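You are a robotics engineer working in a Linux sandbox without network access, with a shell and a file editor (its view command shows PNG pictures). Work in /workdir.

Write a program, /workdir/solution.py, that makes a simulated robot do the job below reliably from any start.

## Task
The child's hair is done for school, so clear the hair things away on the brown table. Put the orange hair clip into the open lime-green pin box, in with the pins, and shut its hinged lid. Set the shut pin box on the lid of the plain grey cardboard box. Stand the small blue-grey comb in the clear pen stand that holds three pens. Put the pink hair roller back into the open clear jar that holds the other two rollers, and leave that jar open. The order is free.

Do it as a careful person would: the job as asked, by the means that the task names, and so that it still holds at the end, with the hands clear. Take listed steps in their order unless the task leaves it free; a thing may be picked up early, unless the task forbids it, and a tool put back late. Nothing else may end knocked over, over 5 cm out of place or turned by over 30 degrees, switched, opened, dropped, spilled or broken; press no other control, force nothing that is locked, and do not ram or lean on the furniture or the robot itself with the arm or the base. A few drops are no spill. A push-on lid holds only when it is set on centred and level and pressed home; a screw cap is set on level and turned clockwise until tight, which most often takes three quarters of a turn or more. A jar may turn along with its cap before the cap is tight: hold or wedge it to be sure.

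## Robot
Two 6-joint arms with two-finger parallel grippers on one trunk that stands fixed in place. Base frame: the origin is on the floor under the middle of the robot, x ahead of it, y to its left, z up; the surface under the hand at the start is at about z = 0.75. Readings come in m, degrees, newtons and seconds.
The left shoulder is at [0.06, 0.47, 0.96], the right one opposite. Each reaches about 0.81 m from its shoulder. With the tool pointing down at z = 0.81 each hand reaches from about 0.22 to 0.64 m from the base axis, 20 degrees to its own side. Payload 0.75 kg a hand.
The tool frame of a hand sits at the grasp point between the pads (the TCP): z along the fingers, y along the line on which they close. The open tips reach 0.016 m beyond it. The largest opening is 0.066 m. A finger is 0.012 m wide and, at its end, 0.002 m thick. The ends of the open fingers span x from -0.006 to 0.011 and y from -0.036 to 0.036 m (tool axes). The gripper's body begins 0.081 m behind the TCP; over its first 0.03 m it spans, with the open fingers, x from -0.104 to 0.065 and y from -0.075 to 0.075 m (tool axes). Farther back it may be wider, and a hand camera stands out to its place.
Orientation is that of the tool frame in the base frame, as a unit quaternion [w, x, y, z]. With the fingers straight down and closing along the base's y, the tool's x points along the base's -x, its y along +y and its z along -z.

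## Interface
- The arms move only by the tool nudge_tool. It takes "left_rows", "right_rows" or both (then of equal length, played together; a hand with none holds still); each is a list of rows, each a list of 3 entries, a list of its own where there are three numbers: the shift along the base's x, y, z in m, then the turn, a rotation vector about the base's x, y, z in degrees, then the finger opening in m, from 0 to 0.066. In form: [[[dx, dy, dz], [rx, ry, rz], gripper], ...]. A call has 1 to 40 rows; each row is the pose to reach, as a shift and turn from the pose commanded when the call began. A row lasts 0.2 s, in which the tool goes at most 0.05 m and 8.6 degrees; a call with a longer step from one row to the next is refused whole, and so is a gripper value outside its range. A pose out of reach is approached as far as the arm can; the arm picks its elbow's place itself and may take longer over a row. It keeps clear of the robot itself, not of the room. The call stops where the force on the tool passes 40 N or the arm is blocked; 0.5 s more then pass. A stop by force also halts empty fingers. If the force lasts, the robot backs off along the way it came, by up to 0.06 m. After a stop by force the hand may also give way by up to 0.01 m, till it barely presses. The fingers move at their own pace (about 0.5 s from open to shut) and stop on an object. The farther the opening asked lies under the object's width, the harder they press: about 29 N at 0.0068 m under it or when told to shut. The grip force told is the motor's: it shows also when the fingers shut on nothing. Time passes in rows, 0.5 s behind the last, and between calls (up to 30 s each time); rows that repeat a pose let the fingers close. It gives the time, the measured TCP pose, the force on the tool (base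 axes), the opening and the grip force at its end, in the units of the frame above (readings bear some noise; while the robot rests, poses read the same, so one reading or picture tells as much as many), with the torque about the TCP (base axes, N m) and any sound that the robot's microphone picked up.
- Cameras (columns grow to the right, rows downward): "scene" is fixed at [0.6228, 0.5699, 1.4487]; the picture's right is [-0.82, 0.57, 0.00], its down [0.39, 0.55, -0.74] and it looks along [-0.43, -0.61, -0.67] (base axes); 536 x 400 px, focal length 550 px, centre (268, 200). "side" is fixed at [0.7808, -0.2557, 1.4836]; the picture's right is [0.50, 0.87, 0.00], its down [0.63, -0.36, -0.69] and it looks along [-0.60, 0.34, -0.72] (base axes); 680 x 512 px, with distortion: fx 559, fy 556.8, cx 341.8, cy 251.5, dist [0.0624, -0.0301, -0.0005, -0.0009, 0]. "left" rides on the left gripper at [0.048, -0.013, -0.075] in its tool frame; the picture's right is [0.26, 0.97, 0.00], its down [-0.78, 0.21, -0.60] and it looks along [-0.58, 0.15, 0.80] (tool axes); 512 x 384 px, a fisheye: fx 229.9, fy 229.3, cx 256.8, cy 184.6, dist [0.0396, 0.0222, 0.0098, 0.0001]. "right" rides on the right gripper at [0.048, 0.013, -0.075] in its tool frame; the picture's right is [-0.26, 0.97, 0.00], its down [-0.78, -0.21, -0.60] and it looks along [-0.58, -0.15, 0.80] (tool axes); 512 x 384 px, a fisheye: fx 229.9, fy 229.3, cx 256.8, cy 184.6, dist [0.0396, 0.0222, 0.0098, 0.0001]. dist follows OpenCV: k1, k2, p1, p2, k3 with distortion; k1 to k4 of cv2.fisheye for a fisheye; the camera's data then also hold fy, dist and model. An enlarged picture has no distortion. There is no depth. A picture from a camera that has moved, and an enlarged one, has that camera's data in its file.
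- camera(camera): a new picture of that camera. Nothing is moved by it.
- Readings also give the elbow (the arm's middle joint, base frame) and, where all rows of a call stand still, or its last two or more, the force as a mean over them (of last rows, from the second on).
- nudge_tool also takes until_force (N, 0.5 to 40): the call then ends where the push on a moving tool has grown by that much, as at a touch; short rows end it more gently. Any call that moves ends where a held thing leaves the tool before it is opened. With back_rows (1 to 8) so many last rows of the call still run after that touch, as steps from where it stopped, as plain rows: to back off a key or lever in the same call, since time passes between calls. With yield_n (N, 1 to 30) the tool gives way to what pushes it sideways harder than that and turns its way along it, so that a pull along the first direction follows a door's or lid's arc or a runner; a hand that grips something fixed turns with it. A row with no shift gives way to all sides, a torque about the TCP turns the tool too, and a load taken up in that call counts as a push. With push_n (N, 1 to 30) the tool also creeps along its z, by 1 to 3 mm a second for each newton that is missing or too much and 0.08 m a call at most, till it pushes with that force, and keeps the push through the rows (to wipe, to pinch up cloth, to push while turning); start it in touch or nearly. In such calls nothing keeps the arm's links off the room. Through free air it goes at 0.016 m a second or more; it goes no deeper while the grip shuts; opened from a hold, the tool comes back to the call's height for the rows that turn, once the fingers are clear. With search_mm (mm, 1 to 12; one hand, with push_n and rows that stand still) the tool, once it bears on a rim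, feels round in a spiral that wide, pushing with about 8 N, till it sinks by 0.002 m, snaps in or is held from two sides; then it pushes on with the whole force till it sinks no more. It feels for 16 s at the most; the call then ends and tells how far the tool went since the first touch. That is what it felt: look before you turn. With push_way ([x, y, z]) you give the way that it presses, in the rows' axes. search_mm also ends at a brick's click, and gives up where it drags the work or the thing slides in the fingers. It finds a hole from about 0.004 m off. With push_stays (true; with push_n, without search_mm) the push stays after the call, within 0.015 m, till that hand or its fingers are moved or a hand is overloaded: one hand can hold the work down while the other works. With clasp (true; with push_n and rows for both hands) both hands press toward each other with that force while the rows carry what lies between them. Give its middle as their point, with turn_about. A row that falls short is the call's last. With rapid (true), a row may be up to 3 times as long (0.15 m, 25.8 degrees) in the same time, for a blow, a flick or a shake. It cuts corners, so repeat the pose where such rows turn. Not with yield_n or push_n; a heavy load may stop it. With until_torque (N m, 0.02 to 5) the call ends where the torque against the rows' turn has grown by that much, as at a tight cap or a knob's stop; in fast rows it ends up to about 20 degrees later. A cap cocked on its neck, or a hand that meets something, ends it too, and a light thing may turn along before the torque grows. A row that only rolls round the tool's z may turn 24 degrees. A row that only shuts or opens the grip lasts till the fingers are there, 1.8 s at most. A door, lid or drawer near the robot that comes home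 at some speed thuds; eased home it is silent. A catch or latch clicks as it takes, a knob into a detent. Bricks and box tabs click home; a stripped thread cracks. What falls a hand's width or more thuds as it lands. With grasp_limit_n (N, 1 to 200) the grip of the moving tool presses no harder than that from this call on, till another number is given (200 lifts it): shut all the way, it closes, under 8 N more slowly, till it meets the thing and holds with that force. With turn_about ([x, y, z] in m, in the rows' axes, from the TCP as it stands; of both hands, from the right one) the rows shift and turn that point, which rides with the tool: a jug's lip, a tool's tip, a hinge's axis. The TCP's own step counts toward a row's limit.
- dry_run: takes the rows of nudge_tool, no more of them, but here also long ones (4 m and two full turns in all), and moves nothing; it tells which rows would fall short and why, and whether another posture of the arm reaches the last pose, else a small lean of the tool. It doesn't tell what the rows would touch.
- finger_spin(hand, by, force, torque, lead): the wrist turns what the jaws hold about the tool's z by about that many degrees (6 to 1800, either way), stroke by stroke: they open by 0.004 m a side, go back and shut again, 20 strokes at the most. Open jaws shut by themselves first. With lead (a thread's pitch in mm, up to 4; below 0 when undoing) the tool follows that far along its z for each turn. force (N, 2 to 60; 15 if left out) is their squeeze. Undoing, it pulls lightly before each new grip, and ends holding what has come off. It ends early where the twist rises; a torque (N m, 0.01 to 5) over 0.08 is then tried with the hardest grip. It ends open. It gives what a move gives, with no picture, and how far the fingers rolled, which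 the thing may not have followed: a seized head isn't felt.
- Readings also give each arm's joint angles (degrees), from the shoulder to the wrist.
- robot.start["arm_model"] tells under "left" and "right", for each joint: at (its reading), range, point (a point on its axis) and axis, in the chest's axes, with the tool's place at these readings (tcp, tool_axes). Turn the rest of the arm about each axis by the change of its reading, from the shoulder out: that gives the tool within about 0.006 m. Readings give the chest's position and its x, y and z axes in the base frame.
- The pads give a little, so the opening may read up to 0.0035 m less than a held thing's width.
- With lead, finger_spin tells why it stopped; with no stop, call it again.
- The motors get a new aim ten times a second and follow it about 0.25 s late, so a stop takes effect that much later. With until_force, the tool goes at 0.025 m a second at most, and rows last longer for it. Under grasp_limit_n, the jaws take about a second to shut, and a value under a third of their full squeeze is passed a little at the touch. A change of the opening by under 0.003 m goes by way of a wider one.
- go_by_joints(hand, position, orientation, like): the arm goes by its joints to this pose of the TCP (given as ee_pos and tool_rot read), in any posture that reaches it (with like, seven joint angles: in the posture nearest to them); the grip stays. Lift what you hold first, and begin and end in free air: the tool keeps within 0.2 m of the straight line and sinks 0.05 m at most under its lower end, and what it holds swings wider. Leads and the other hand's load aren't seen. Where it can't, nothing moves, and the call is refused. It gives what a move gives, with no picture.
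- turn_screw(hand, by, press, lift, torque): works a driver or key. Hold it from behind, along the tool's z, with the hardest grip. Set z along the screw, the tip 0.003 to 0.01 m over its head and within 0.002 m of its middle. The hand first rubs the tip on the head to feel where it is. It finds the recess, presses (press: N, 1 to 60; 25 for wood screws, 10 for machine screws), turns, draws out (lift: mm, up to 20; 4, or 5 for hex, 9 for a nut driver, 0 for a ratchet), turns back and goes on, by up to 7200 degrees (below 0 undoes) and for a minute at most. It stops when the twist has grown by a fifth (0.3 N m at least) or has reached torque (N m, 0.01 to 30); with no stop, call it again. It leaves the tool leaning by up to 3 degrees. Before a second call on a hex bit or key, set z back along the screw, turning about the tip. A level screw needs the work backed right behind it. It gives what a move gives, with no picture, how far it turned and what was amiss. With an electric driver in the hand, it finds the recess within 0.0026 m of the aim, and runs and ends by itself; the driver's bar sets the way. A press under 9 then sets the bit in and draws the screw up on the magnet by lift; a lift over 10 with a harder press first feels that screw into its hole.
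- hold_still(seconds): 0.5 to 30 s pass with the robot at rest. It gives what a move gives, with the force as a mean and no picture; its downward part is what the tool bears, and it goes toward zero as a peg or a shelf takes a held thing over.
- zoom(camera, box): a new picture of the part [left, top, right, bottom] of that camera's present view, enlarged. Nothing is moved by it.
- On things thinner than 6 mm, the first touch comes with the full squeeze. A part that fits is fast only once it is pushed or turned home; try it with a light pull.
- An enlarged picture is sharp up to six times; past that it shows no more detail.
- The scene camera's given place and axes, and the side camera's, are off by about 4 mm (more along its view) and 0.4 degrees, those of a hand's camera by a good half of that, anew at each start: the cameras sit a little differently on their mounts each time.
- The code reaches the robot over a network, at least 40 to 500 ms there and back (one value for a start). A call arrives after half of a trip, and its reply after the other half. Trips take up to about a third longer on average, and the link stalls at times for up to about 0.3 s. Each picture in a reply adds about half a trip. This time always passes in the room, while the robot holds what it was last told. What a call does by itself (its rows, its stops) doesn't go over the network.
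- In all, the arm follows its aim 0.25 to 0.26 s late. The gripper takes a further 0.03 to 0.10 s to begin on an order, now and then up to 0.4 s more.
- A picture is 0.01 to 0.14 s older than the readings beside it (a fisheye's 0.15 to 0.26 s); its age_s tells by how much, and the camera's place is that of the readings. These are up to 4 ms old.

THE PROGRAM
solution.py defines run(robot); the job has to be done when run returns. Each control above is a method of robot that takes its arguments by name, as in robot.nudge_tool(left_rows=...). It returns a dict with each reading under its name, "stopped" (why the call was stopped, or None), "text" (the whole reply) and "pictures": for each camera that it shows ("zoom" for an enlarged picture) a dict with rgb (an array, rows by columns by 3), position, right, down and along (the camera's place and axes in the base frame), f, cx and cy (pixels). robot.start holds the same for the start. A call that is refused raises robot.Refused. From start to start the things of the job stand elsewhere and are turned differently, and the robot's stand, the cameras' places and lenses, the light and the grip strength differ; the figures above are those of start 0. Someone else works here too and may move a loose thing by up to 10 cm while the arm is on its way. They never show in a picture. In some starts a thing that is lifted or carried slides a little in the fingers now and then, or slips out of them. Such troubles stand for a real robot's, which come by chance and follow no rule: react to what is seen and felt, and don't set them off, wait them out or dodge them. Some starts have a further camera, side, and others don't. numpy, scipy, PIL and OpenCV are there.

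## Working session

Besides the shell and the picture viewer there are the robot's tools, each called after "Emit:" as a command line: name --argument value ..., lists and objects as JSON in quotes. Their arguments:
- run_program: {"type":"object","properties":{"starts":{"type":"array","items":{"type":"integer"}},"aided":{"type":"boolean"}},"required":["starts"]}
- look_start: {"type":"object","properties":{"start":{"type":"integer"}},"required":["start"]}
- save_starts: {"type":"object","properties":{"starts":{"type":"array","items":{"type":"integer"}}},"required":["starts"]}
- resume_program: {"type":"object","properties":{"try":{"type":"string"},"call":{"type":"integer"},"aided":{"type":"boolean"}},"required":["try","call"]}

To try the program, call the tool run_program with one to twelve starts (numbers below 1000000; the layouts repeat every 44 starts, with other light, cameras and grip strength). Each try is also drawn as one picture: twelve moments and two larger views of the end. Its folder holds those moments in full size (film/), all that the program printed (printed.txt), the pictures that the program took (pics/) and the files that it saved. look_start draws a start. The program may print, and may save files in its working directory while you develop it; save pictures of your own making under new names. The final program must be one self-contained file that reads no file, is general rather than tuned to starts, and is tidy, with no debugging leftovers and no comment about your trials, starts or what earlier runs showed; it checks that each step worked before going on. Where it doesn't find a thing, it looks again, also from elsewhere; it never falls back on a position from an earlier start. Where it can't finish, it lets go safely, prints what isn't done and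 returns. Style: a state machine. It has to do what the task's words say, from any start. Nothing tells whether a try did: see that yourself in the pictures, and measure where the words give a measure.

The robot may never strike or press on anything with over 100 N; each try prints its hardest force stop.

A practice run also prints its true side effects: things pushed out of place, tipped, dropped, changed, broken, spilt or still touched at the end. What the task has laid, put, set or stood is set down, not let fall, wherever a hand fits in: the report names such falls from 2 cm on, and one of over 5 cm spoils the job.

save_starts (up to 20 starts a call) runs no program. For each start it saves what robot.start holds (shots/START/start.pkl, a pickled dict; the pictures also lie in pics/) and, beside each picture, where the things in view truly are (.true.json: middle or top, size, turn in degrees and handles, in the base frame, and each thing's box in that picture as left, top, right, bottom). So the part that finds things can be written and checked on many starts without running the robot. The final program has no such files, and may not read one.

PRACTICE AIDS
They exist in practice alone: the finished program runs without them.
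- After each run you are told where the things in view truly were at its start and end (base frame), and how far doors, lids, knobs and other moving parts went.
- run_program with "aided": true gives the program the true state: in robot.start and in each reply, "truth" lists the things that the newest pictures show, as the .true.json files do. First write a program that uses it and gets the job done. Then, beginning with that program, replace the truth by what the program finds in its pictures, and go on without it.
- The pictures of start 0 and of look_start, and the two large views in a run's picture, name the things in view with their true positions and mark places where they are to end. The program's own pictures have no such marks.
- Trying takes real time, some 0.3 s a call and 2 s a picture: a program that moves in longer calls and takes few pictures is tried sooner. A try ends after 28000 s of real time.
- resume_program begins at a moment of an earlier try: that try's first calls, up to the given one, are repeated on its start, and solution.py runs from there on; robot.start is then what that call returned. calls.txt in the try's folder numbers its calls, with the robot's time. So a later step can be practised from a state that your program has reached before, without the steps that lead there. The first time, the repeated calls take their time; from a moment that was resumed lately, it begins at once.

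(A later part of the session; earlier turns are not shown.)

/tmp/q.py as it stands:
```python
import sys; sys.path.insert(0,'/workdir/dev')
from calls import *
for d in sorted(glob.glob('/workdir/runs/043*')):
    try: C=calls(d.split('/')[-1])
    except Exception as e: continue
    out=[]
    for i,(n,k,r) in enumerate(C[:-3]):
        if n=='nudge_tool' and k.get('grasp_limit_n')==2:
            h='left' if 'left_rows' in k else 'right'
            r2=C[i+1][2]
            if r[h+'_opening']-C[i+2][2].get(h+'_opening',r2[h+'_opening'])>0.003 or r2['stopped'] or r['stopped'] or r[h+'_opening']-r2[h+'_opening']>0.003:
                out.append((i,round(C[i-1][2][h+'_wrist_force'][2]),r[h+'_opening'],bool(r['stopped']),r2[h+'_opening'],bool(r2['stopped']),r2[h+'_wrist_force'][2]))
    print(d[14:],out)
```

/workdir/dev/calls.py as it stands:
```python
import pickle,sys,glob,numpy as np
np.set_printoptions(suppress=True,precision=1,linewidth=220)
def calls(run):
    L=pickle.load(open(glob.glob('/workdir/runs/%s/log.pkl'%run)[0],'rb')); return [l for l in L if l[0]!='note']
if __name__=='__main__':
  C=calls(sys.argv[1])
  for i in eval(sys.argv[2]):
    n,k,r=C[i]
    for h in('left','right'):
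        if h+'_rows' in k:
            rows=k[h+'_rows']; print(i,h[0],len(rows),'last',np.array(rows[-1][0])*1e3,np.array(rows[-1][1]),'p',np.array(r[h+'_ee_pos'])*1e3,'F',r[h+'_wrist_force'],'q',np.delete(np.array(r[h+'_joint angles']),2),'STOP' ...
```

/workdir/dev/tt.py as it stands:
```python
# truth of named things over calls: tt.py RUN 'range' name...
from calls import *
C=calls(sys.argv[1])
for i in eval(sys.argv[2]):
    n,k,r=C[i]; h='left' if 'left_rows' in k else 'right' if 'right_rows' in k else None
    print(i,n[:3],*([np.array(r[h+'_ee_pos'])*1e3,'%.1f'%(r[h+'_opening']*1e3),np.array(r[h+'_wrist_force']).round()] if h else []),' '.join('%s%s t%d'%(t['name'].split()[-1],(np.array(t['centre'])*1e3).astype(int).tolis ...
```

Emit:
run_program --starts '[96,97,98,99,100,101,102,103]' --aided true

```text
start 96: the program ran to its end; ended at 377 s after 189 calls; force stops 0; side effects: none; picture: runs/043_start96/film.png
truly, at the start (base frame, m): orange hair clip middle [0.428, -0.14, 0.751], turned -93.0 degrees; pin box middle [0.359, -0.17, 0.76], turned -131.0 degrees; pin box lid middle [0.389, -0.196, 0.799], turned to 101.1 degrees (shut 0.0, open 115.0); gift box lid middle [0.54, -0.06, 0.811], turned -90.0 degrees; fine comb middle [0.251, 0.1, 0.751], turned -90.0 degrees; pen stand middle [0.42, 0.13, 0.788], turned -90.0 degrees; hair roller middle [0.282, -0.084, 0.78], turned -162.0 degrees; roller jar middle [0.4, 0.0, 0.794], turned -90.0 degrees; pen middle [0.413, 0.103, 0.811], turned -91.0 degrees; pen middle [0.413, 0.136, 0.812], turned -87.0 degrees; hair roller middle [0.392, 0.014, 0.784], turned -145.0 degrees; hair roller middle [0.415, 0.0, 0.784], turned -145.0 degrees; pen middle [0.43, 0.142,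 0.808], turned -89.0 degrees; orange hair clip jaw middle [0.428, -0.143, 0.758], turned to -0.0 degrees (shut 0.0, open 26.0); gift box middle [0.54, -0.06, 0.779], turned -90.0 degrees; hair pin middle [0.348, -0.161, 0.755], turned -136.0 degrees
truly, at the end (base frame, m): orange hair clip middle [0.54, -0.06, 0.82], turned 45.0 degrees; pin box middle [0.539, -0.059, 0.823], turned 0.0 degrees; pin box lid middle [0.539, -0.06, 0.837], turned to -0.0 degrees (shut 0.0, open 115.0); gift box lid middle [0.54, -0.06, 0.811], turned -90.0 degrees; fine comb middle [0.405, 0.125, 0.801], turned -89.0 degrees; pen stand middle [0.42, 0.13, 0.788], turned -90.0 degrees; hair roller middle [0.394, -0.013, 0.784], turned -178.0 degrees; roller jar middle [0.4, -0.001, 0.794], turned -90.0 degrees; hair piece middle [0.51, -0.425, 0.753], its own corners [[0.491, -0.285, 0.753], [0.471, -0.525, 0.753], [0.543, -0.565, 0.753], [0.529, -0.285, 0.753]], 100% lying open; folded notice middle [0.523, 0.344, 0.765], its own corners [[0.44, 0.308, 0.75], [0.46, 0.292, 0.807], [0.561, 0.416, 0.807], [0.541, 0.433, 0.75]], 53% lying open; hairbrush middle [0.598, -0.458, 0.77], turned -90.0 degrees; pen middle [0.414, 0.136, 0.813], turned -86.0 degrees; pen middle [0.43, 0.142, 0.808], turned -89.0 degrees; hair band crimp middle [0.575, -0.319, 0.753], turned -90.0 degrees; hair band middle [0.575, -0.302, 0.752]; pen middle [0.413, 0.103, 0.811], turned -92.0 degrees
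truly, parts that move: pin box lid turns from 0 (shut) to 115 (open) degrees: 101.1 at the start, 0 to 101.1 on the way, -0 at the end; orange hair clip jaw turns from 0 (shut) to 26 (open) degrees: -0 at the start, -0 to -0 on the way, -0 at the end

start 97: the program ran to its end; ended at 520 s after 270 calls; force stops 0; side effects: none; picture: runs/043_start97/film.png
truly, at the start (base frame, m): orange hair clip middle [0.273, -0.139, 0.751], turned -35.0 degrees; pin box middle [0.436, 0.007, 0.76], turned 51.0 degrees; pin box lid middle [0.405, 0.032, 0.799], turned to 101.1 degrees (shut 0.0, open 115.0); gift box lid middle [0.59, 0.09, 0.811], turned -90.0 degrees; fine comb middle [0.301, 0.25, 0.751], turned -90.0 degrees; pen stand middle [0.47, 0.28, 0.788], turned -90.0 degrees; hair roller middle [0.35, -0.018, 0.78], turned -166.0 degrees; roller jar middle [0.45, 0.15, 0.794], turned -90.0 degrees; orange hair clip jaw middle [0.275, -0.141, 0.758], turned to -0.0 degrees (shut 0.0, open 26.0); hair pin middle [0.437, 0.007, 0.755], turned 51.0 degrees; hair pin middle [0.426, 0.016, 0.755], turned 56.0 degrees; hair pin middle [0.447, -0.002, 0.755], turned 46.0 degrees; pen middle [0.463, 0.253, 0.811], turned -91.0 degrees; pen middle [0.463, 0.286, 0.812], turned -87.0 degrees; hair roller middle [0.443, 0.163, 0.784], turned -145.0 degrees; hair roller middle [0.466, 0.15, 0.784], turned -145.0 degrees
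truly, at the end (base frame, m): orange hair clip middle [0.593, 0.087, 0.82], turned -152.0 degrees; pin box middle [0.594, 0.088, 0.823], turned -1.0 degrees; pin box lid middle [0.594, 0.087, 0.837], turned to -0.0 degrees (shut 0.0, open 115.0); gift box lid middle [0.591, 0.09, 0.811], turned -90.0 degrees; fine comb middle [0.455, 0.271, 0.804], turned 89.0 degrees; pen stand middle [0.47, 0.28, 0.788], turned -90.0 degrees; hair roller middle [0.443, 0.141, 0.784], turned -151.0 degrees; roller jar middle [0.45, 0.15, 0.794], turned -90.0 degrees; pen middle [0.464, 0.286, 0.813], turned -86.0 degrees; pen middle [0.48, 0.292, 0.808], turned -89.0 degrees; pen middle [0.463, 0.253, 0.812], turned -91.0 degrees; folded notice middle [0.574, 0.493, 0.765], its own corners [[0.49, 0.458, 0.75], [0.51, 0.442, 0.807], [0.611, 0.566, 0.807], [0.591, 0.583, 0.75]], 53% lying open; hair roller middle [0.443, 0.164, 0.784], turned -144.0 degrees; charging plug middle [0.574, 0.295, 0.753], turned 141.0 degrees; hair roller middle [0.466, 0.15, 0.784], turned -144.0 degrees; hair piece middle [0.56, -0.275, 0.753], its own corners [[0.541, -0.135, 0.753], [0.521, -0.375, 0.753], [0.593, -0.415, 0.753], [0.579, -0.135, 0.753]], 100% lying open
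truly, parts that move: pin box lid turns from 0 (shut) to 115 (open) degrees: 101.1 at the start, 0 to 101.1 on the way, -0 at the end; orange hair clip jaw turns from 0 (shut) to 26 (open) degrees: -0 at the start, -0 to -0 on the way, -0 at the end; section clip jaw turns from 0 (shut) to 26 (open) degrees: -0 at the start, -0 to -0 on the way, -0 at the end

start 98: the program ran to its end; ended at 502 s after 241 calls; force stops 0; side effects: none; picture: runs/043_start98/film.png
truly, at the start (base frame, m): orange hair clip middle [0.285, -0.158, 0.751], turned -63.0 degrees; pin box middle [0.434, 0.065, 0.76], turned 85.0 degrees; pin box lid middle [0.394, 0.068, 0.799], turned to 101.1 degrees (shut 0.0, open 115.0); gift box lid middle [0.59, 0.09, 0.811], turned -90.0 degrees; fine comb middle [0.301, 0.25, 0.751], turned -90.0 degrees; pen stand middle [0.47, 0.28, 0.788], turned -90.0 degrees; hair roller middle [0.337, -0.01, 0.78], turned -42.0 degrees; roller jar middle [0.45, 0.15, 0.794], turned -90.0 degrees; pen middle [0.463, 0.286, 0.812], turned -87.0 degrees; pen middle [0.463, 0.253, 0.811], turned -91.0 degrees; pen middle [0.48, 0.292, 0.808], turned -89.0 degrees; hair roller middle [0.443, 0.163, 0.784], turned -145.0 degrees; hair roller middle [0.466, 0.15, 0.784], turned -145.0 degrees; orange hair clip jaw middle [0.286, -0.16, 0.758], turned to -0.0 degrees (shut 0.0, open 26.0); charging plug middle [0.574, 0.295, 0.753], turned 141.0 degrees; hair pin middle [0.42, 0.066, 0.755], turned 90.0 degrees
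truly, at the end (base frame, m): orange hair clip middle [0.597, 0.091, 0.819], turned -59.0 degrees; pin box middle [0.592, 0.087, 0.823], turned 120.0 degrees; pin box lid middle [0.593, 0.087, 0.837], turned to -0.0 degrees (shut 0.0, open 115.0); gift box lid middle [0.591, 0.09, 0.811], turned -90.0 degrees; fine comb middle [0.455, 0.275, 0.801], turned 94.0 degrees; pen stand middle [0.47, 0.28, 0.788], turned -90.0 degrees; hair roller middle [0.446, 0.137, 0.784], turned -42.0 degrees; roller jar middle [0.451, 0.149, 0.794], turned -90.0 degrees; pen middle [0.464, 0.286, 0.813], turned -84.0 degrees; pen middle [0.48, 0.292, 0.808], turned -89.0 degrees; pen middle [0.463, 0.253, 0.811], turned -90.0 degrees; folded notice middle [0.574, 0.493, 0.765], its own corners [[0.49, 0.458, 0.75], [0.51, 0.442, 0.807], [0.611, 0.566, 0.807], [0.591, 0.583, 0.75]], 53% lying open; hair roller middle [0.444, 0.163, 0.784], turned -144.0 degrees; hair piece middle [0.56, -0.275, 0.753], its own corners [[0.541, -0.135, 0.753], [0.521, -0.375, 0.753], [0.593, -0.415, 0.753], [0.579, -0.135, 0.753]], 100% lying open; charging plug middle [0.574, 0.295, 0.753], turned 141.0 degrees; hair roller middle [0.467, 0.149, 0.784], turned -144.0 degrees
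truly, parts that move: pin box lid turns from 0 (shut) to 115 (open) degrees: 101.1 at the start, -0 to 101.1 on the way, -0 at the end; orange hair clip jaw turns from 0 (shut) to 26 (open) degrees: -0 at the start, -0 to -0 on the way, -0 at the end; section clip jaw turns from 0 (shut) to 26 (open) degrees: -0 at the start, -0 to -0 on the way, -0 at the end

start 99: the program ran to its end; ended at 505 s after 266 calls; force stops 0; side effects: none; picture: runs/043_start99/film.png
truly, at the start (base frame, m): orange hair clip middle [0.503, -0.156, 0.751], turned -166.0 degrees; pin box middle [0.544, -0.055, 0.76], turned -164.0 degrees; pin box lid middle [0.555, -0.093, 0.799], turned to 101.1 degrees (shut 0.0, open 115.0); gift box lid middle [0.601, 0.092, 0.811], turned -45.0 degrees; fine comb middle [0.284, 0.001, 0.751], turned -45.0 degrees; pen stand middle [0.382, 0.141, 0.788], turned -45.0 degrees; hair roller middle [0.446, -0.103, 0.78], turned -178.0 degrees; roller jar middle [0.46, 0.035, 0.794], turned -45.0 degrees; pen middle [0.373, 0.141, 0.812], turned -42.0 degrees; pen middle [0.396, 0.118, 0.811], turned -46.0 degrees; pen middle [0.381, 0.157, 0.808], turned -44.0 degrees; hair roller middle [0.445, 0.04, 0.784], turned -100.0 degrees; hair roller middle [0.471, 0.046, 0.784], turned -100.0 degrees; charging plug middle [0.445, 0.225, 0.753], turned -174.0 degrees; folded notice middle [0.304, 0.366, 0.765], its own corners [[0.27, 0.282, 0.75], [0.295, 0.284, 0.807], [0.279, 0.443, 0.807], [0.253, 0.441, 0.75]], 53% lying open; orange hair clip jaw middle [0.501, -0.156, 0.758], turned to -0.0 degrees (shut 0.0, open 26.0)
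truly, at the end (base frame, m): orange hair clip middle [0.604, 0.093, 0.82], turned 149.0 degrees; pin box middle [0.604, 0.091, 0.823], turned -179.0 degrees; pin box lid middle [0.604, 0.091, 0.837], turned to -0.0 degrees (shut 0.0, open 115.0); gift box lid middle [0.601, 0.092, 0.811], turned -45.0 degrees; fine comb middle [0.375, 0.126, 0.801], turned -45.0 degrees; pen stand middle [0.382, 0.141, 0.788], turned -45.0 degrees; hair roller middle [0.468, 0.021, 0.784], turned -175.0 degrees; roller jar middle [0.462, 0.034, 0.794], turned -43.0 degrees; folded notice middle [0.304, 0.366, 0.765], its own corners [[0.27, 0.282, 0.75], [0.295, 0.284, 0.807], [0.279, 0.443, 0.807], [0.253, 0.441, 0.75]], 53% lying open; phone middle [0.419, 0.352, 0.754], turned -174.0 degrees; pen middle [0.381, 0.157, 0.808], turned -44.0 degrees; charging plug middle [0.445, 0.225, 0.753], turned -174.0 degrees; pen middle [0.374, 0.14, 0.812], turned -39.0 degrees; pen middle [0.396, 0.118, 0.811], turned -47.0 degrees; right wardrobe door middle [-0.001, 0.811, 1.019], turned to 0.0 degrees (shut 0.0, open 88.0); trinket box lid middle [0.728, 0.464, 0.904], turned to -0.0 degrees (shut 0.0, open 105.0)
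truly, parts that move: pin box lid turns from 0 (shut) to 115 (open) degrees: 101.1 at the start, -0 to 101.1 on the way, -0 at the end; orange hair clip jaw turns from 0 (shut) to 26 (open) degrees: -0 at the start, -0 to -0 on the way, -0 at the end; right wardrobe door turns from 0 (shut) to 88 (open) degrees: 0 at the start, 0 to 0 on the way, 0 at the end; card wallet flap turns from 0 (shut) to 170 (open) degrees: -0 at the start, -0 to -0 on the way, -0 at the end; radio tuning knob turns from 0 (shut) to 270 (open) degrees: 0 at the start, 0 to 0 on the way, 0 at the end; trinket box lid turns from 0 (shut) to 105 (open) degrees: -0 at the start, -0 to -0 on the way, -0 at the end

start 100: the program ran to its end; ended at 568 s after 264 calls; force stops 0; side effects: none; picture: runs/043_start100/film.png
truly, at the start (base frame, m): orange hair clip middle [0.375, -0.285, 0.751], turned -152.0 degrees; pin box middle [0.432, -0.003, 0.76], turned 86.0 degrees; pin box lid middle [0.392, 0.0, 0.799], turned to 101.1 degrees (shut 0.0, open 115.0); gift box lid middle [0.54, 0.04, 0.811], turned -90.0 degrees; fine comb middle [0.251, 0.2, 0.751], turned -90.0 degrees; pen stand middle [0.42, 0.23, 0.788], turned -90.0 degrees; hair roller middle [0.292, 0.074, 0.78], turned -41.0 degrees; roller jar middle [0.4, 0.1, 0.794], turned -90.0 degrees; pen middle [0.413, 0.203, 0.811], turned -91.0 degrees; pen middle [0.413, 0.236, 0.812], turned -87.0 degrees; pen middle [0.43, 0.242, 0.808], turned -89.0 degrees; hair roller middle [0.392, 0.114, 0.784], turned -145.0 degrees; hair roller middle [0.415, 0.1, 0.784], turned -145.0 degrees; hair pin middle [0.418, -0.002, 0.755], turned 91.0 degrees; hair pin middle [0.432, -0.003, 0.755], turned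 86.0 degrees; hair pin middle [0.446, -0.004, 0.755], turned 81.0 degrees
truly, at the end (base frame, m): orange hair clip middle [0.543, 0.043, 0.82], turned 135.0 degrees; pin box middle [0.542, 0.04, 0.823], turned 76.0 degrees; pin box lid middle [0.543, 0.04, 0.837], turned to -0.0 degrees (shut 0.0, open 115.0); gift box lid middle [0.54, 0.04, 0.811], turned -90.0 degrees; fine comb middle [0.405, 0.226, 0.801], turned -87.0 degrees; pen stand middle [0.42, 0.23, 0.788], turned -90.0 degrees; hair roller middle [0.394, 0.089, 0.784], turned -24.0 degrees; roller jar middle [0.4, 0.101, 0.794], turned -88.0 degrees; pen middle [0.414, 0.235, 0.813], turned -87.0 degrees; pen middle [0.43, 0.242, 0.808], turned -89.0 degrees; folded notice middle [0.523, 0.444, 0.765], its own corners [[0.44, 0.408, 0.75], [0.46, 0.392, 0.807], [0.561, 0.516, 0.807], [0.541, 0.533, 0.75]], 53% lying open; pen middle [0.413, 0.203, 0.811], turned -91.0 degrees; hair piece middle [0.51, -0.325, 0.753], its own corners [[0.491, -0.185, 0.753], [0.471, -0.425, 0.753], [0.543, -0.465, 0.753], [0.529, -0.185, 0.753]], 100% lying open; charging plug middle [0.524, 0.245, 0.753], turned 141.0 degrees; hairbrush middle [0.598, -0.358, 0.77], turned -90.0 degrees; phone middle [0.596, 0.353, 0.754], turned 141.0 degrees
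truly, parts that move: pin box lid turns from 0 (shut) to 115 (open) degrees: 101.1 at the start, 0 to 101.1 on the way, -0 at the end; orange hair clip jaw turns from 0 (shut) to 26 (open) degrees: -0 at the start, -0 to -0 on the way, -0 at the end; section clip jaw turns from 0 (shut) to 26 (open) degrees: -0 at the start, -0 to -0 on the way, -0 at the end

start 101: the program ran to its end; ended at 513 s after 267 calls; force stops 0; side effects: none; picture: runs/043_start101/film.png
truly, at the start (base frame, m): orange hair clip middle [0.472, -0.111, 0.751], turned -41.0 degrees; pin box middle [0.577, -0.02, 0.76], turned -11.0 degrees; pin box lid middle [0.585, 0.019, 0.799], turned to 101.1 degrees (shut 0.0, open 115.0); gift box lid middle [0.601, 0.163, 0.811], turned -45.0 degrees; fine comb middle [0.284, 0.071, 0.751], turned -45.0 degrees; pen stand middle [0.382, 0.212, 0.788], turned -45.0 degrees; hair roller middle [0.399, -0.086, 0.78], turned -3.0 degrees; roller jar middle [0.46, 0.106, 0.794], turned -45.0 degrees; pen middle [0.373, 0.211, 0.812], turned -42.0 degrees; pen middle [0.396, 0.188, 0.811], turned -46.0 degrees; pen middle [0.381, 0.228, 0.808], turned -44.0 degrees; orange hair clip jaw middle [0.474, -0.113, 0.758], turned to -0.0 degrees (shut 0.0, open 26.0); hair roller middle [0.445, 0.11, 0.784], turned -100.0 degrees; hair roller middle [0.471, 0.117, 0.784], turned -100.0 degrees; hair pin middle [0.574, -0.035, 0.755], turned -16.0 degrees; hair pin middle [0.577, -0.021, 0.755], turned -11.0 degrees
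truly, at the end (base frame, m): orange hair clip middle [0.61, 0.162, 0.82], turned -36.0 degrees; pin box middle [0.603, 0.163, 0.823], turned 14.0 degrees; pin box lid middle [0.603, 0.163, 0.837], turned to -0.0 degrees (shut 0.0, open 115.0); gift box lid middle [0.602, 0.163, 0.811], turned -45.0 degrees; fine comb middle [0.374, 0.198, 0.801], turned -44.0 degrees; pen stand middle [0.382, 0.212, 0.788], turned -45.0 degrees; hair roller middle [0.466, 0.092, 0.784], turned -2.0 degrees; roller jar middle [0.46, 0.106, 0.794], turned -44.0 degrees; folded notice middle [0.304, 0.436, 0.765], its own corners [[0.27, 0.352, 0.75], [0.295, 0.355, 0.807], [0.279, 0.514, 0.807], [0.253, 0.511, 0.75]], 53% lying open; phone middle [0.419, 0.423, 0.754], turned -174.0 degrees; pen middle [0.381, 0.228, 0.808], turned -44.0 degrees; pen middle [0.373, 0.212, 0.813], turned -41.0 degrees; charging plug middle [0.445, 0.296, 0.753], turned -174.0 degrees; pen middle [0.396, 0.188, 0.811], turned -46.0 degrees
truly, parts that move: pin box lid turns from 0 (shut) to 115 (open) degrees: 101.1 at the start, 0 to 101.5 on the way, -0 at the end; orange hair clip jaw turns from 0 (shut) to 26 (open) degrees: -0 at the start, -0 to -0 on the way, -0 at the end; radio tuning knob turns from 0 (shut) to 270 (open) degrees: 0 at the start, 0 to 0 on the way, 0 at the end

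start 102: the program ran to its end; ended at 387 s after 194 calls; force stops 0; side effects: none; picture: runs/043_start102/film.png
truly, at the start (base frame, m): orange hair clip middle [0.377, -0.177, 0.751], turned -176.0 degrees; pin box middle [0.378, -0.046, 0.76], turned 43.0 degrees; pin box lid middle [0.351, -0.017, 0.799], turned to 101.1 degrees (shut 0.0, open 115.0); gift box lid middle [0.54, 0.04, 0.811], turned -90.0 degrees; fine comb middle [0.251, 0.2, 0.751], turned -90.0 degrees; pen stand middle [0.42, 0.23, 0.788], turned -90.0 degrees; hair roller middle [0.249, 0.016, 0.78], turned -180.0 degrees; roller jar middle [0.4, 0.1, 0.794], turned -90.0 degrees; pen middle [0.413, 0.203, 0.811], turned -91.0 degrees; hair roller middle [0.392, 0.113, 0.784], turned -145.0 degrees; pen middle [0.413, 0.236, 0.812], turned -87.0 degrees; hair roller middle [0.416, 0.1, 0.784], turned -145.0 degrees; pen middle [0.43, 0.242, 0.808], turned -89.0 degrees; orange hair clip jaw middle [0.374, -0.177, 0.758], turned to -0.0 degrees (shut 0.0, open 26.0); hair pin middle [0.388, -0.057, 0.755], turned 38.0 degrees; gift box middle [0.54, 0.04, 0.779], turned -90.0 degrees
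truly, at the end (base frame, m): orange hair clip middle [0.542, 0.041, 0.82], turned 150.0 degrees; pin box middle [0.542, 0.042, 0.823], turned 16.0 degrees; pin box lid middle [0.542, 0.041, 0.837], turned to -0.0 degrees (shut 0.0, open 115.0); gift box lid middle [0.54, 0.04, 0.811], turned -90.0 degrees; fine comb middle [0.405, 0.227, 0.801], turned -88.0 degrees; pen stand middle [0.42, 0.23, 0.788], turned -90.0 degrees; hair roller middle [0.395, 0.085, 0.784], turned -179.0 degrees; roller jar middle [0.4, 0.099, 0.794], turned -89.0 degrees; pen middle [0.414, 0.236, 0.813], turned -85.0 degrees; pen middle [0.43, 0.242, 0.808], turned -89.0 degrees; folded notice middle [0.524, 0.443, 0.765], its own corners [[0.44, 0.408, 0.75], [0.46, 0.392, 0.807], [0.561, 0.516, 0.807], [0.541, 0.533, 0.75]], 53% lying open; pen middle [0.413, 0.203, 0.811], turned -91.0 degrees; hair piece middle [0.51, -0.325, 0.753], its own corners [[0.491, -0.185, 0.753], [0.471, -0.425, 0.753], [0.543, -0.465, 0.753], [0.529, -0.185, 0.753]], 100% lying open; hairbrush middle [0.598, -0.358, 0.77], turned -90.0 degrees; charging plug middle [0.524, 0.245, 0.753], turned 141.0 degrees; phone middle [0.596, 0.352, 0.754], turned 141.0 degrees
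truly, parts that move: pin box lid turns from 0 (shut) to 115 (open) degrees: 101.1 at the start, 0 to 101.1 on the way, -0 at the end; orange hair clip jaw turns from 0 (shut) to 26 (open) degrees: -0 at the start, -0 to -0 on the way, -0 at the end; section clip jaw turns from 0 (shut) to 26 (open) degrees: -0 at the start, -0 to -0 on the way, -0 at the end

start 103: the program ran to its end; ended at 418 s after 196 calls; force stops 0; side effects: none; picture: runs/043_start103/film.png
truly, at the start (base frame, m): orange hair clip middle [0.451, -0.162, 0.751], turned -97.0 degrees; pin box middle [0.415, -0.081, 0.76], turned 25.0 degrees; pin box lid middle [0.399, -0.046, 0.799], turned to 101.1 degrees (shut 0.0, open 115.0); gift box lid middle [0.54, 0.04, 0.811], turned -90.0 degrees; fine comb middle [0.251, 0.2, 0.751], turned -90.0 degrees; pen stand middle [0.42, 0.23, 0.788], turned -90.0 degrees; hair roller middle [0.312, -0.008, 0.78], turned -148.0 degrees; roller jar middle [0.4, 0.1, 0.794], turned -90.0 degrees; pen middle [0.413, 0.203, 0.811], turned -91.0 degrees; hair roller middle [0.392, 0.113, 0.784], turned -145.0 degrees; hair roller middle [0.416, 0.1, 0.784], turned -145.0 degrees; pen middle [0.413, 0.236, 0.812], turned -87.0 degrees; pen middle [0.43, 0.242, 0.808], turned -89.0 degrees; hair pin middle [0.421, -0.095, 0.755], turned 20.0 degrees; orange hair clip jaw middle [0.451, -0.165, 0.758], turned to -0.0 degrees (shut 0.0, open 26.0); hair pin middle [0.415, -0.082, 0.755], turned 25.0 degrees
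truly, at the end (base frame, m): orange hair clip middle [0.54, 0.041, 0.82], turned -30.0 degrees; pin box middle [0.542, 0.042, 0.823], turned 15.0 degrees; pin box lid middle [0.542, 0.042, 0.837], turned to -0.0 degrees (shut 0.0, open 115.0); gift box lid middle [0.54, 0.04, 0.811], turned -90.0 degrees; fine comb middle [0.405, 0.225, 0.801], turned -89.0 degrees; pen stand middle [0.42, 0.23, 0.788], turned -90.0 degrees; hair roller middle [0.394, 0.087, 0.784], turned -164.0 degrees; roller jar middle [0.4, 0.099, 0.794], turned -90.0 degrees; pen middle [0.414, 0.236, 0.813], turned -86.0 degrees; pen middle [0.43, 0.242, 0.808], turned -89.0 degrees; folded notice middle [0.524, 0.443, 0.765], its own corners [[0.44, 0.408, 0.75], [0.46, 0.392, 0.807], [0.561, 0.516, 0.807], [0.541, 0.533, 0.75]], 53% lying open; pen middle [0.413, 0.203, 0.811], turned -91.0 degrees; hair piece middle [0.51, -0.325, 0.753], its own corners [[0.491, -0.185, 0.753], [0.471, -0.425, 0.753], [0.543, -0.465, 0.753], [0.529, -0.185, 0.753]], 100% lying open; hairbrush middle [0.598, -0.358, 0.77], turned -90.0 degrees; charging plug middle [0.524, 0.245, 0.753], turned 141.0 degrees; phone middle [0.596, 0.352, 0.754], turned 141.0 degrees
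truly, parts that move: pin box lid turns from 0 (shut) to 115 (open) degrees: 101.1 at the start, 0 to 101.1 on the way, -0 at the end; orange hair clip jaw turns from 0 (shut) to 26 (open) degrees: -0 at the start, -0 to -0 on the way, -0 at the end; section clip jaw turns from 0 (shut) to 26 (open) degrees: -0 at the start, -0 to -0 on the way, -0 at the end
```

```bash
cd /workdir/dev; python3 rep.py 43; sed -i "s#glob.glob('/workdir/runs/03\[4-9\]\*')+glob.glob('/workdir/runs/042\*')#glob.glob('/workdir/runs/043*')#" /tmp/q.py; python3 /tmp/q.py; grep -n "ease" ../solution.py
```

```text
##### 043_start100
  roller>jar l5.6 | comb>stand l3.3 | clip>pin r3.4 | pin box>lid r0.5
      follow pin box #154 [5.7 0.1] 0.0° q0.50 lid 0.2
  pin box>grey r4.8
      !! stopped 170 stopped in row 9 (right hand): the held thing left the tool; the commanded e83
      Trouble: the right arm stopped: stopped in row 9 (right hand): the held thing left the tool; the commanded pose is now the measured one
      follow pin box #191 [ 12.8 -45.1] -177.6° q0.43 lid 0.0
      pin box (457,-38) -91° q0.43 | grey box (546,49) -0° q0.48 | jar (406,111) 0° q0.48 | stand (427,240) 0° q0.41
  pin box>grey r4.8
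      Trouble: something is in the hand's way
      follow pin box #222 [-4.6 -3.2] -1.7° q0.43 lid 0.0
      pin box (455,-41) -89° q0.43 | grey box (546,49) -0° q0.48 | jar (407,111) 0° q0.48 | stand (427,239) -1° q0.39
  pin box>grey r4.8
      >> #233-234 orange hair clip [5. 3. 0.] yaw 149.0 153.0 tilt 0
      real 810 s, cpu 59 s, calls 265 looks 7 72F 80F 82F 161 169F 243
##### 043_start101
  roller>jar l5.4 | comb>stand l3.0 | pin box> r9.2 | clip>pin r2.8 | pin box>lid l0.6 | pin box>grey l4.7
      !! stopped 203 stopped in row 6 (left hand): the held thing left the tool; the commanded p e72
      Trouble: the left arm stopped: stopped in row 6 (left hand): the held thing left the tool; the commanded pose is now the measured one
      pin box (381,-2) 0° q0.35 | grey box (604,165) 45° q0.48 | jar (464,106) 0° q0.46 | stand (385,212) 46° q0.44
  pin box>grey l4.7
      real 776 s, cpu 59 s, calls 268 looks 11F 43 149 154F 171 202 216F
##### 043_start102
  roller>jar l5.3 | comb>stand l3.7 | clip>pin r2.5 | pin box>lid r0.5 | pin box>grey r6.8
      lowered #184 err [ 2.3 2.9 -0.9] 1.3°
      real 562 s, cpu 38 s, calls 195 looks 70 78F 80
##### 043_start103
  roller>jar l5.6 | comb>stand l3.5 | clip>pin r2.8
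      hold #119 SLID 11.3 q 0.45 0.60 0.64 [ 1.3 0.4 -3.7] 12.9°
  pin box>lid r0.4 | pin box>grey r5.2
      real 601 s, cpu 41 s, calls 197 looks 67F 76F 78F
##### 043_start96
  roller>jar l5.4 | comb>stand l3.2 | clip>pin r3.0 | pin box>lid r0.4 | pin box>grey r5.1
      real 566 s, cpu 40 s, calls 190 looks 69 77F
##### 043_start97
  roller>jar l6.3 | comb>stand l3.7
      !! stopped 78 stopped in row 6 (left hand): the held thing left the tool; the commanded p e134
      Trouble: the left arm stopped: stopped in row 6 (left hand): the held thing left the tool; the commanded pose is now the measured one
      follow comb #99 [-2. 6.3] -8.4° q0.48
      pin box (442,12) 52° q0.47 | grey box (595,95) -0° q0.50 | jar (457,155) 0° q0.52 | stand (477,285) 0° q0.50 | comb (306,262) -10° q0.48 | clip (279,-
  comb>stand l3.7 | clip>pin r3.1
      follow clip #140 [ 0.5 -1.3] 0.3° q0.22
      follow clip #144 [-0.3 0.2] -0.2° q0.25
  pin box>lid l0.4
      follow pin box #192 [ 3.6 -3.6] -0.0° q0.48 lid 0.1
  pin box> r8.5 | pin box>grey l4.5
      lowered #260 err [ 2.7 -1.3 0.2] 1.0°
      real 777 s, cpu 49 s, calls 271 looks 
##### 043_start98
  roller>jar l5.3 | comb>stand l3.2
      >> #65-66 fine comb [ 1. -30. 0.] yaw -90.0 -88.0 tilt 90
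      >> #66-67 fine comb [ 1. -33. 0.] yaw -88.0 -91.0 tilt 90
      follow comb #68 [ 2.2 -62.5] -0.9° q0.43
  comb>stand l3.2 | clip>pin r4.3 | pin box>lid l0.4
      follow pin box #166 [ 4.4 -1.2] -0.2° q0.52 lid -0.4
  pin box> l8.5 | pin box>grey l4.8
      real 726 s, cpu 44 s, calls 242 looks 173 179 181F
##### 043_start99
  roller> r8.4 | roller>jar l5.3 | comb>stand l3.0
      hold #114 SLID 28.5 q 0.41 0.56 0.46 [-0.8 0.2 1.2] 3.8°
  clip>pin r4.8 | pin box>lid r0.5 | pin box> r11.5
      lowered #216 err [ 3. 2.6 -0.6] 0.6°
  pin box>grey l5.8
      real 778 s, cpu 56 s, calls 267 looks 103 112F 114 240 262
043_start100 [(78, 8, 0.0487, False, 0.0283, False, 10.0), (116, 9, 0.0162, False, 0.0116, False, 8.9)]
043_start101 []
043_start102 [(76, 7, 0.0412, False, 0.0279, False, 8.5)]
043_start103 []
043_start96 [(75, 9, 0.0459, False, 0.028, False, 6.0), (113, 4, 0.022, False, 0.0114, False, 7.6)]
043_start97 [(111, 6, 0.042, False, 0.0279, False, 4.7), (151, 10, 0.0192, False, 0.0114, False, 8.4)]
043_start98 []
043_start99 [(110, 7, 0.0445, False, 0.0286, False, 7.8)]
646:    def ease(self):
1289:    def ease(q, slant):
1293:    slants = [SLANTS[0] if ease(q, SLANTS[0]) > 0.013 else max(SLANTS, key=lambda slant: ease(q, slant)) for q in ends]
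1678:        self.arm.ease()
1875:            arm.ease()
```

```bash
cd /workdir/dev && grep -n "" ../runs/043_start100/out.txt | sed -n '/#170\|stopped 170/,$p' | cut -c1-190 | head -60; python3 calls.py 043_start100 'range(191,206)'; python3 tt.py 043_start100 'range(190,206)' 'pin box'
```

```text
86:   !! stopped 170 stopped in row 9 (right hand): the held thing left the tool; the commanded  e83
87:Trouble: the right arm stopped: stopped in row 9 (right hand): the held thing left the tool; the commanded pose is now the measured one
88:== recover pin box call 170
89:  grip #171 0.1 z 89.0
90:== survey pin box call 172
91:  follow pin box #191  [ 12.8 -45.1] -177.6° q0.43 lid 0.0
92:  follow grey box #191  [0.3 0.3] -0.1° q0.48 
93:  follow jar #191  [-0.2  0.2] 0.0° q0.48 
94:  follow stand #191  [0.2 0.3] 0.1° q0.41 
95:   pin box (457,-38) -91° q0.43 | grey box (546,49) -0° q0.48 | jar (406,111) 0° q0.48 | stand (427,240) 0° q0.41
96:== choose pin box call 191
97:  plan pin box pin box -> grey box right 4.8 (457,-58,15) tilt 45 az 89 cam up => (541,30,78) tilt 45 az 75 cam up
98:== pick pin box call 191
99:  follow pin box #194  [2.  1.5] 1.9° q0.35 lid 0.0
100:  follow pin box #198  [ 0.2 -1.2] 1.1° q0.37 lid 0.0
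101:   >> #202-203 orange hair clip [-3. -3. -2.] yaw 148.0 149.0 tilt 0
102:   >> #202-203 pin box [-3. -2. -3.] yaw 89.0 89.0 tilt 0
103:Trouble: something is in the hand's way
104:== recover pin box call 203
105:== survey pin box call 204
106:  follow pin box #222  [-4.6 -3.2] -1.7° q0.43 lid 0.0
107:  follow grey box #222  [-0.3 -0.4] -0.2° q0.48 
108:  follow jar #222  [ 0.3 -0.3] 0.0° q0.48 
109:  follow stand #222  [-0.  -0.2] -1.1° q0.39 
110:   pin box (455,-41) -89° q0.43 | grey box (546,49) -0° q0.48 | jar (407,111) 0° q0.48 | stand (427,239) -1° q0.39
111:== choose pin box call 222
112:  plan pin box pin box -> grey box right 4.8 (455,-61,15) tilt 45 az 91 cam up => (541,29,78) tilt 45 az 75 cam up
113:== pick pin box call 222
114:  follow pin box #225  [1.9 0. ] -0.6° q0.35 lid 0.0
115:  follow pin box #229  [ 0.4 -0.6] 0.2° q0.36 lid 0.0
116:  lowered #233 err [ 0.5 -0.3 -0.5] 0.3°
117:   >> #233-234 orange hair clip [5. 3. 0.] yaw 149.0 153.0 tilt 0
118:   >> #233-234 pin box [5. 2. 0.] yaw 90.0 93.0 tilt 0
119:   >> #233-234 dressing comb [4. 0. 0.] yaw -20.0 -21.0 tilt 0
120:  grip #235 59.1 z 13.8
121:== deliver pin box call 237
122:  hold #238  59.1 q 0.34 0.34 0.34 [ 0.1  0.1 -0.4] 0.1°
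123:  placing grey box (542,26,77) tilt 45 az 73 cam up rel [ 0.  0. 63.] 0.0s
124:  hold #241  59.1 q 0.37 0.36 0.38 [-3.8  0.7  4.2] 7.2°
125:  confirm grey box False [ 1.  -5.3] q0.25
126:  look 243 True 0.49
127:  follow grey box #243  [ 0.4 -0.4] 0.2° q0.49 
128:  placing grey box (542,26,77) tilt 45 az 73 cam up rel [ 0.  0. 63.] 0.0s
129:  hold #246  59.1 q 0.37 0.36 0.38 [-3.4  0.6  3.7] 6.5°
130:  confirm grey box False [ 0.8 -5.2] q0.26
131:  placing grey box (542,26,77) tilt 45 az 73 cam up rel [ 0.  0. 63.] 0.0s
132:  touch #253 True z 76.9 F 9.4
133:  lowered #253 err [0.5 1.4 0.2] 0.6°
134:== verify pin box call 257
135:  stowed pin box True [ 3.2  1.3 63.5] q0.45
136:== choose pin box call 262
137:== finish pin box call 262
138:real 810 s, cpu 59 s, calls 265
192 r 3 last [0. 0. 0.] [0 0 0] p [ 274.8 -486.4 1016.1] F [4.4, -0.4, 0.2] q [ -1.6 -25.7 123.5  -3.   83.8  -1.8] 
193 r 25 last [ 167.3  368.8 -184.8] [ 34.2  31.4 -86.3] p [ 438.6 -122.5  828.2] F [-9.9, -6.6, 3.8] q [29.1 33.8 97.8 59.3 44.3 75.6] 
195 r 3 last [0. 0. 0.] [0 0 0] p [ 439.  -122.1  828.3] F [-7.5, -5.7, 4.2] q [29.1 33.9 97.8 59.3 44.3 75.6] 
196 r 5 last [  5.1  48.2 -12.8] [ 1.3 -0.8  3.7] p [444.9 -76.  814.8] F [-14.8, -10.6, 3.7] q [33.  40.5 88.6 59.4 44.8 77. ] 
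197 r 3 last [  1.9   2.3 -14.9] [ 0.  -0.5  0.1] p [443.8 -72.6 799.5] F [-11.8, -9.6, 6.1] q [33.4 42.5 88.3 60.7 43.6 75.2] 
199 r 4 last [  3.1  -4.4 -13.5] [0.2 0.6 1.3] p [447.5 -74.7 786.8] F [-15.6, -8.8, 6.2] q [32.7 45.  86.4 60.8 45.1 73.5] 
200 r 1 last [ 1.   2.7 19.6] [ 0.9 -2.  -0.2] p [448.4 -74.  789. ] F [13.9, 8.0, -8.0] q [32.7 44.8 86.4 61.  45.  73. ] 
201 r 3 last [-1.9 -1.3 -3.3] [-0.2  0.3 -0.4] p [446.9 -75.4 787.5] F [17.2, 8.7, -7.9] q [32.7 44.6 87.3 61.8 44.4 72.3] 
202 r 3 last [ -3.3  -1.4 -34.4] [-1.2  1.9  0.2] p [448.6 -71.4 785.4] F [-10.9, -8.2, 16.3] q [32.8 45.4 86.6 63.4 44.3 72.5] 
203 r 2 last [-0.2 -2.6 34.9] [-0.4 -1.7  1.3] p [444.5 -79.4 788. ] F [15.0, 9.1, -9.1] q [32.8 43.9 87.3 58.3 44.7 74.7] 
204 r 4 last [ 3.4  0.8 43.4] [ 0.1 -0.7 -0.2] p [445.2 -79.8 826.9] F [-1.0, -1.7, -8.6] q [32.9 39.1 87.5 54.5 46.9 80.1] 
205 r 22 last [-171.8 -413.8  175.3] [-34.9 -29.9  80.1] p [ 284.1 -486.1 1026.5] F [11.9, 0.6, 3.7] q [ -0.9 -23.9 120.2  -3.6  85.7  -0.7] 
190 nud [ 275.3  461.4 1015.1] 66.0 [10. -2.  5.] box[451,-49,763]t5 []
191 cam box[451,-49,763]t5 
192 nud [ 274.8 -486.4 1016.1] 66.1 [ 4. -0.  0.] box[451,-49,763]t5 
193 nud [ 438.6 -122.5  828.2] 66.1 [-10.  -7.   4.] box[451,-49,763]t5 
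194 cam box[451,-49,763]t5 
195 nud [ 439.  -122.1  828.3] 66.1 [-8. -6.  4.] box[451,-49,763]t5 
196 nud [444.9 -76.  814.8] 66.1 [-15. -11.   4.] box[451,-49,763]t5 
197 nud [443.8 -72.6 799.5] 66.1 [-12. -10.   6.] box[451,-49,763]t5 
198 cam box[451,-49,763]t5 
199 nud [447.5 -74.7 786.8] 66.1 [-16.  -9.   6.] box[451,-49,763]t5 
200 nud [448.4 -74.  789. ] 66.1 [14.  8. -8.] box[451,-49,763]t5 
201 nud [446.9 -75.4 787.5] 66.1 [17.  9. -8.] box[451,-49,763]t5 
202 nud [448.6 -71.4 785.4] 66.2 [-11.  -8.  16.] box[452,-47,762]t5 
203 nud [444.5 -79.4 788. ] 66.1 [15.  9. -9.] box[448,-51,760]t0 
204 nud [445.2 -79.8 826.9] 66.1 [-1. -2. -9.] box[448,-51,760]t0 
205 nud [ 284.1 -486.1 1026.5] 66.1 [12.  1.  4.] box[448,-51,760]t0 
```

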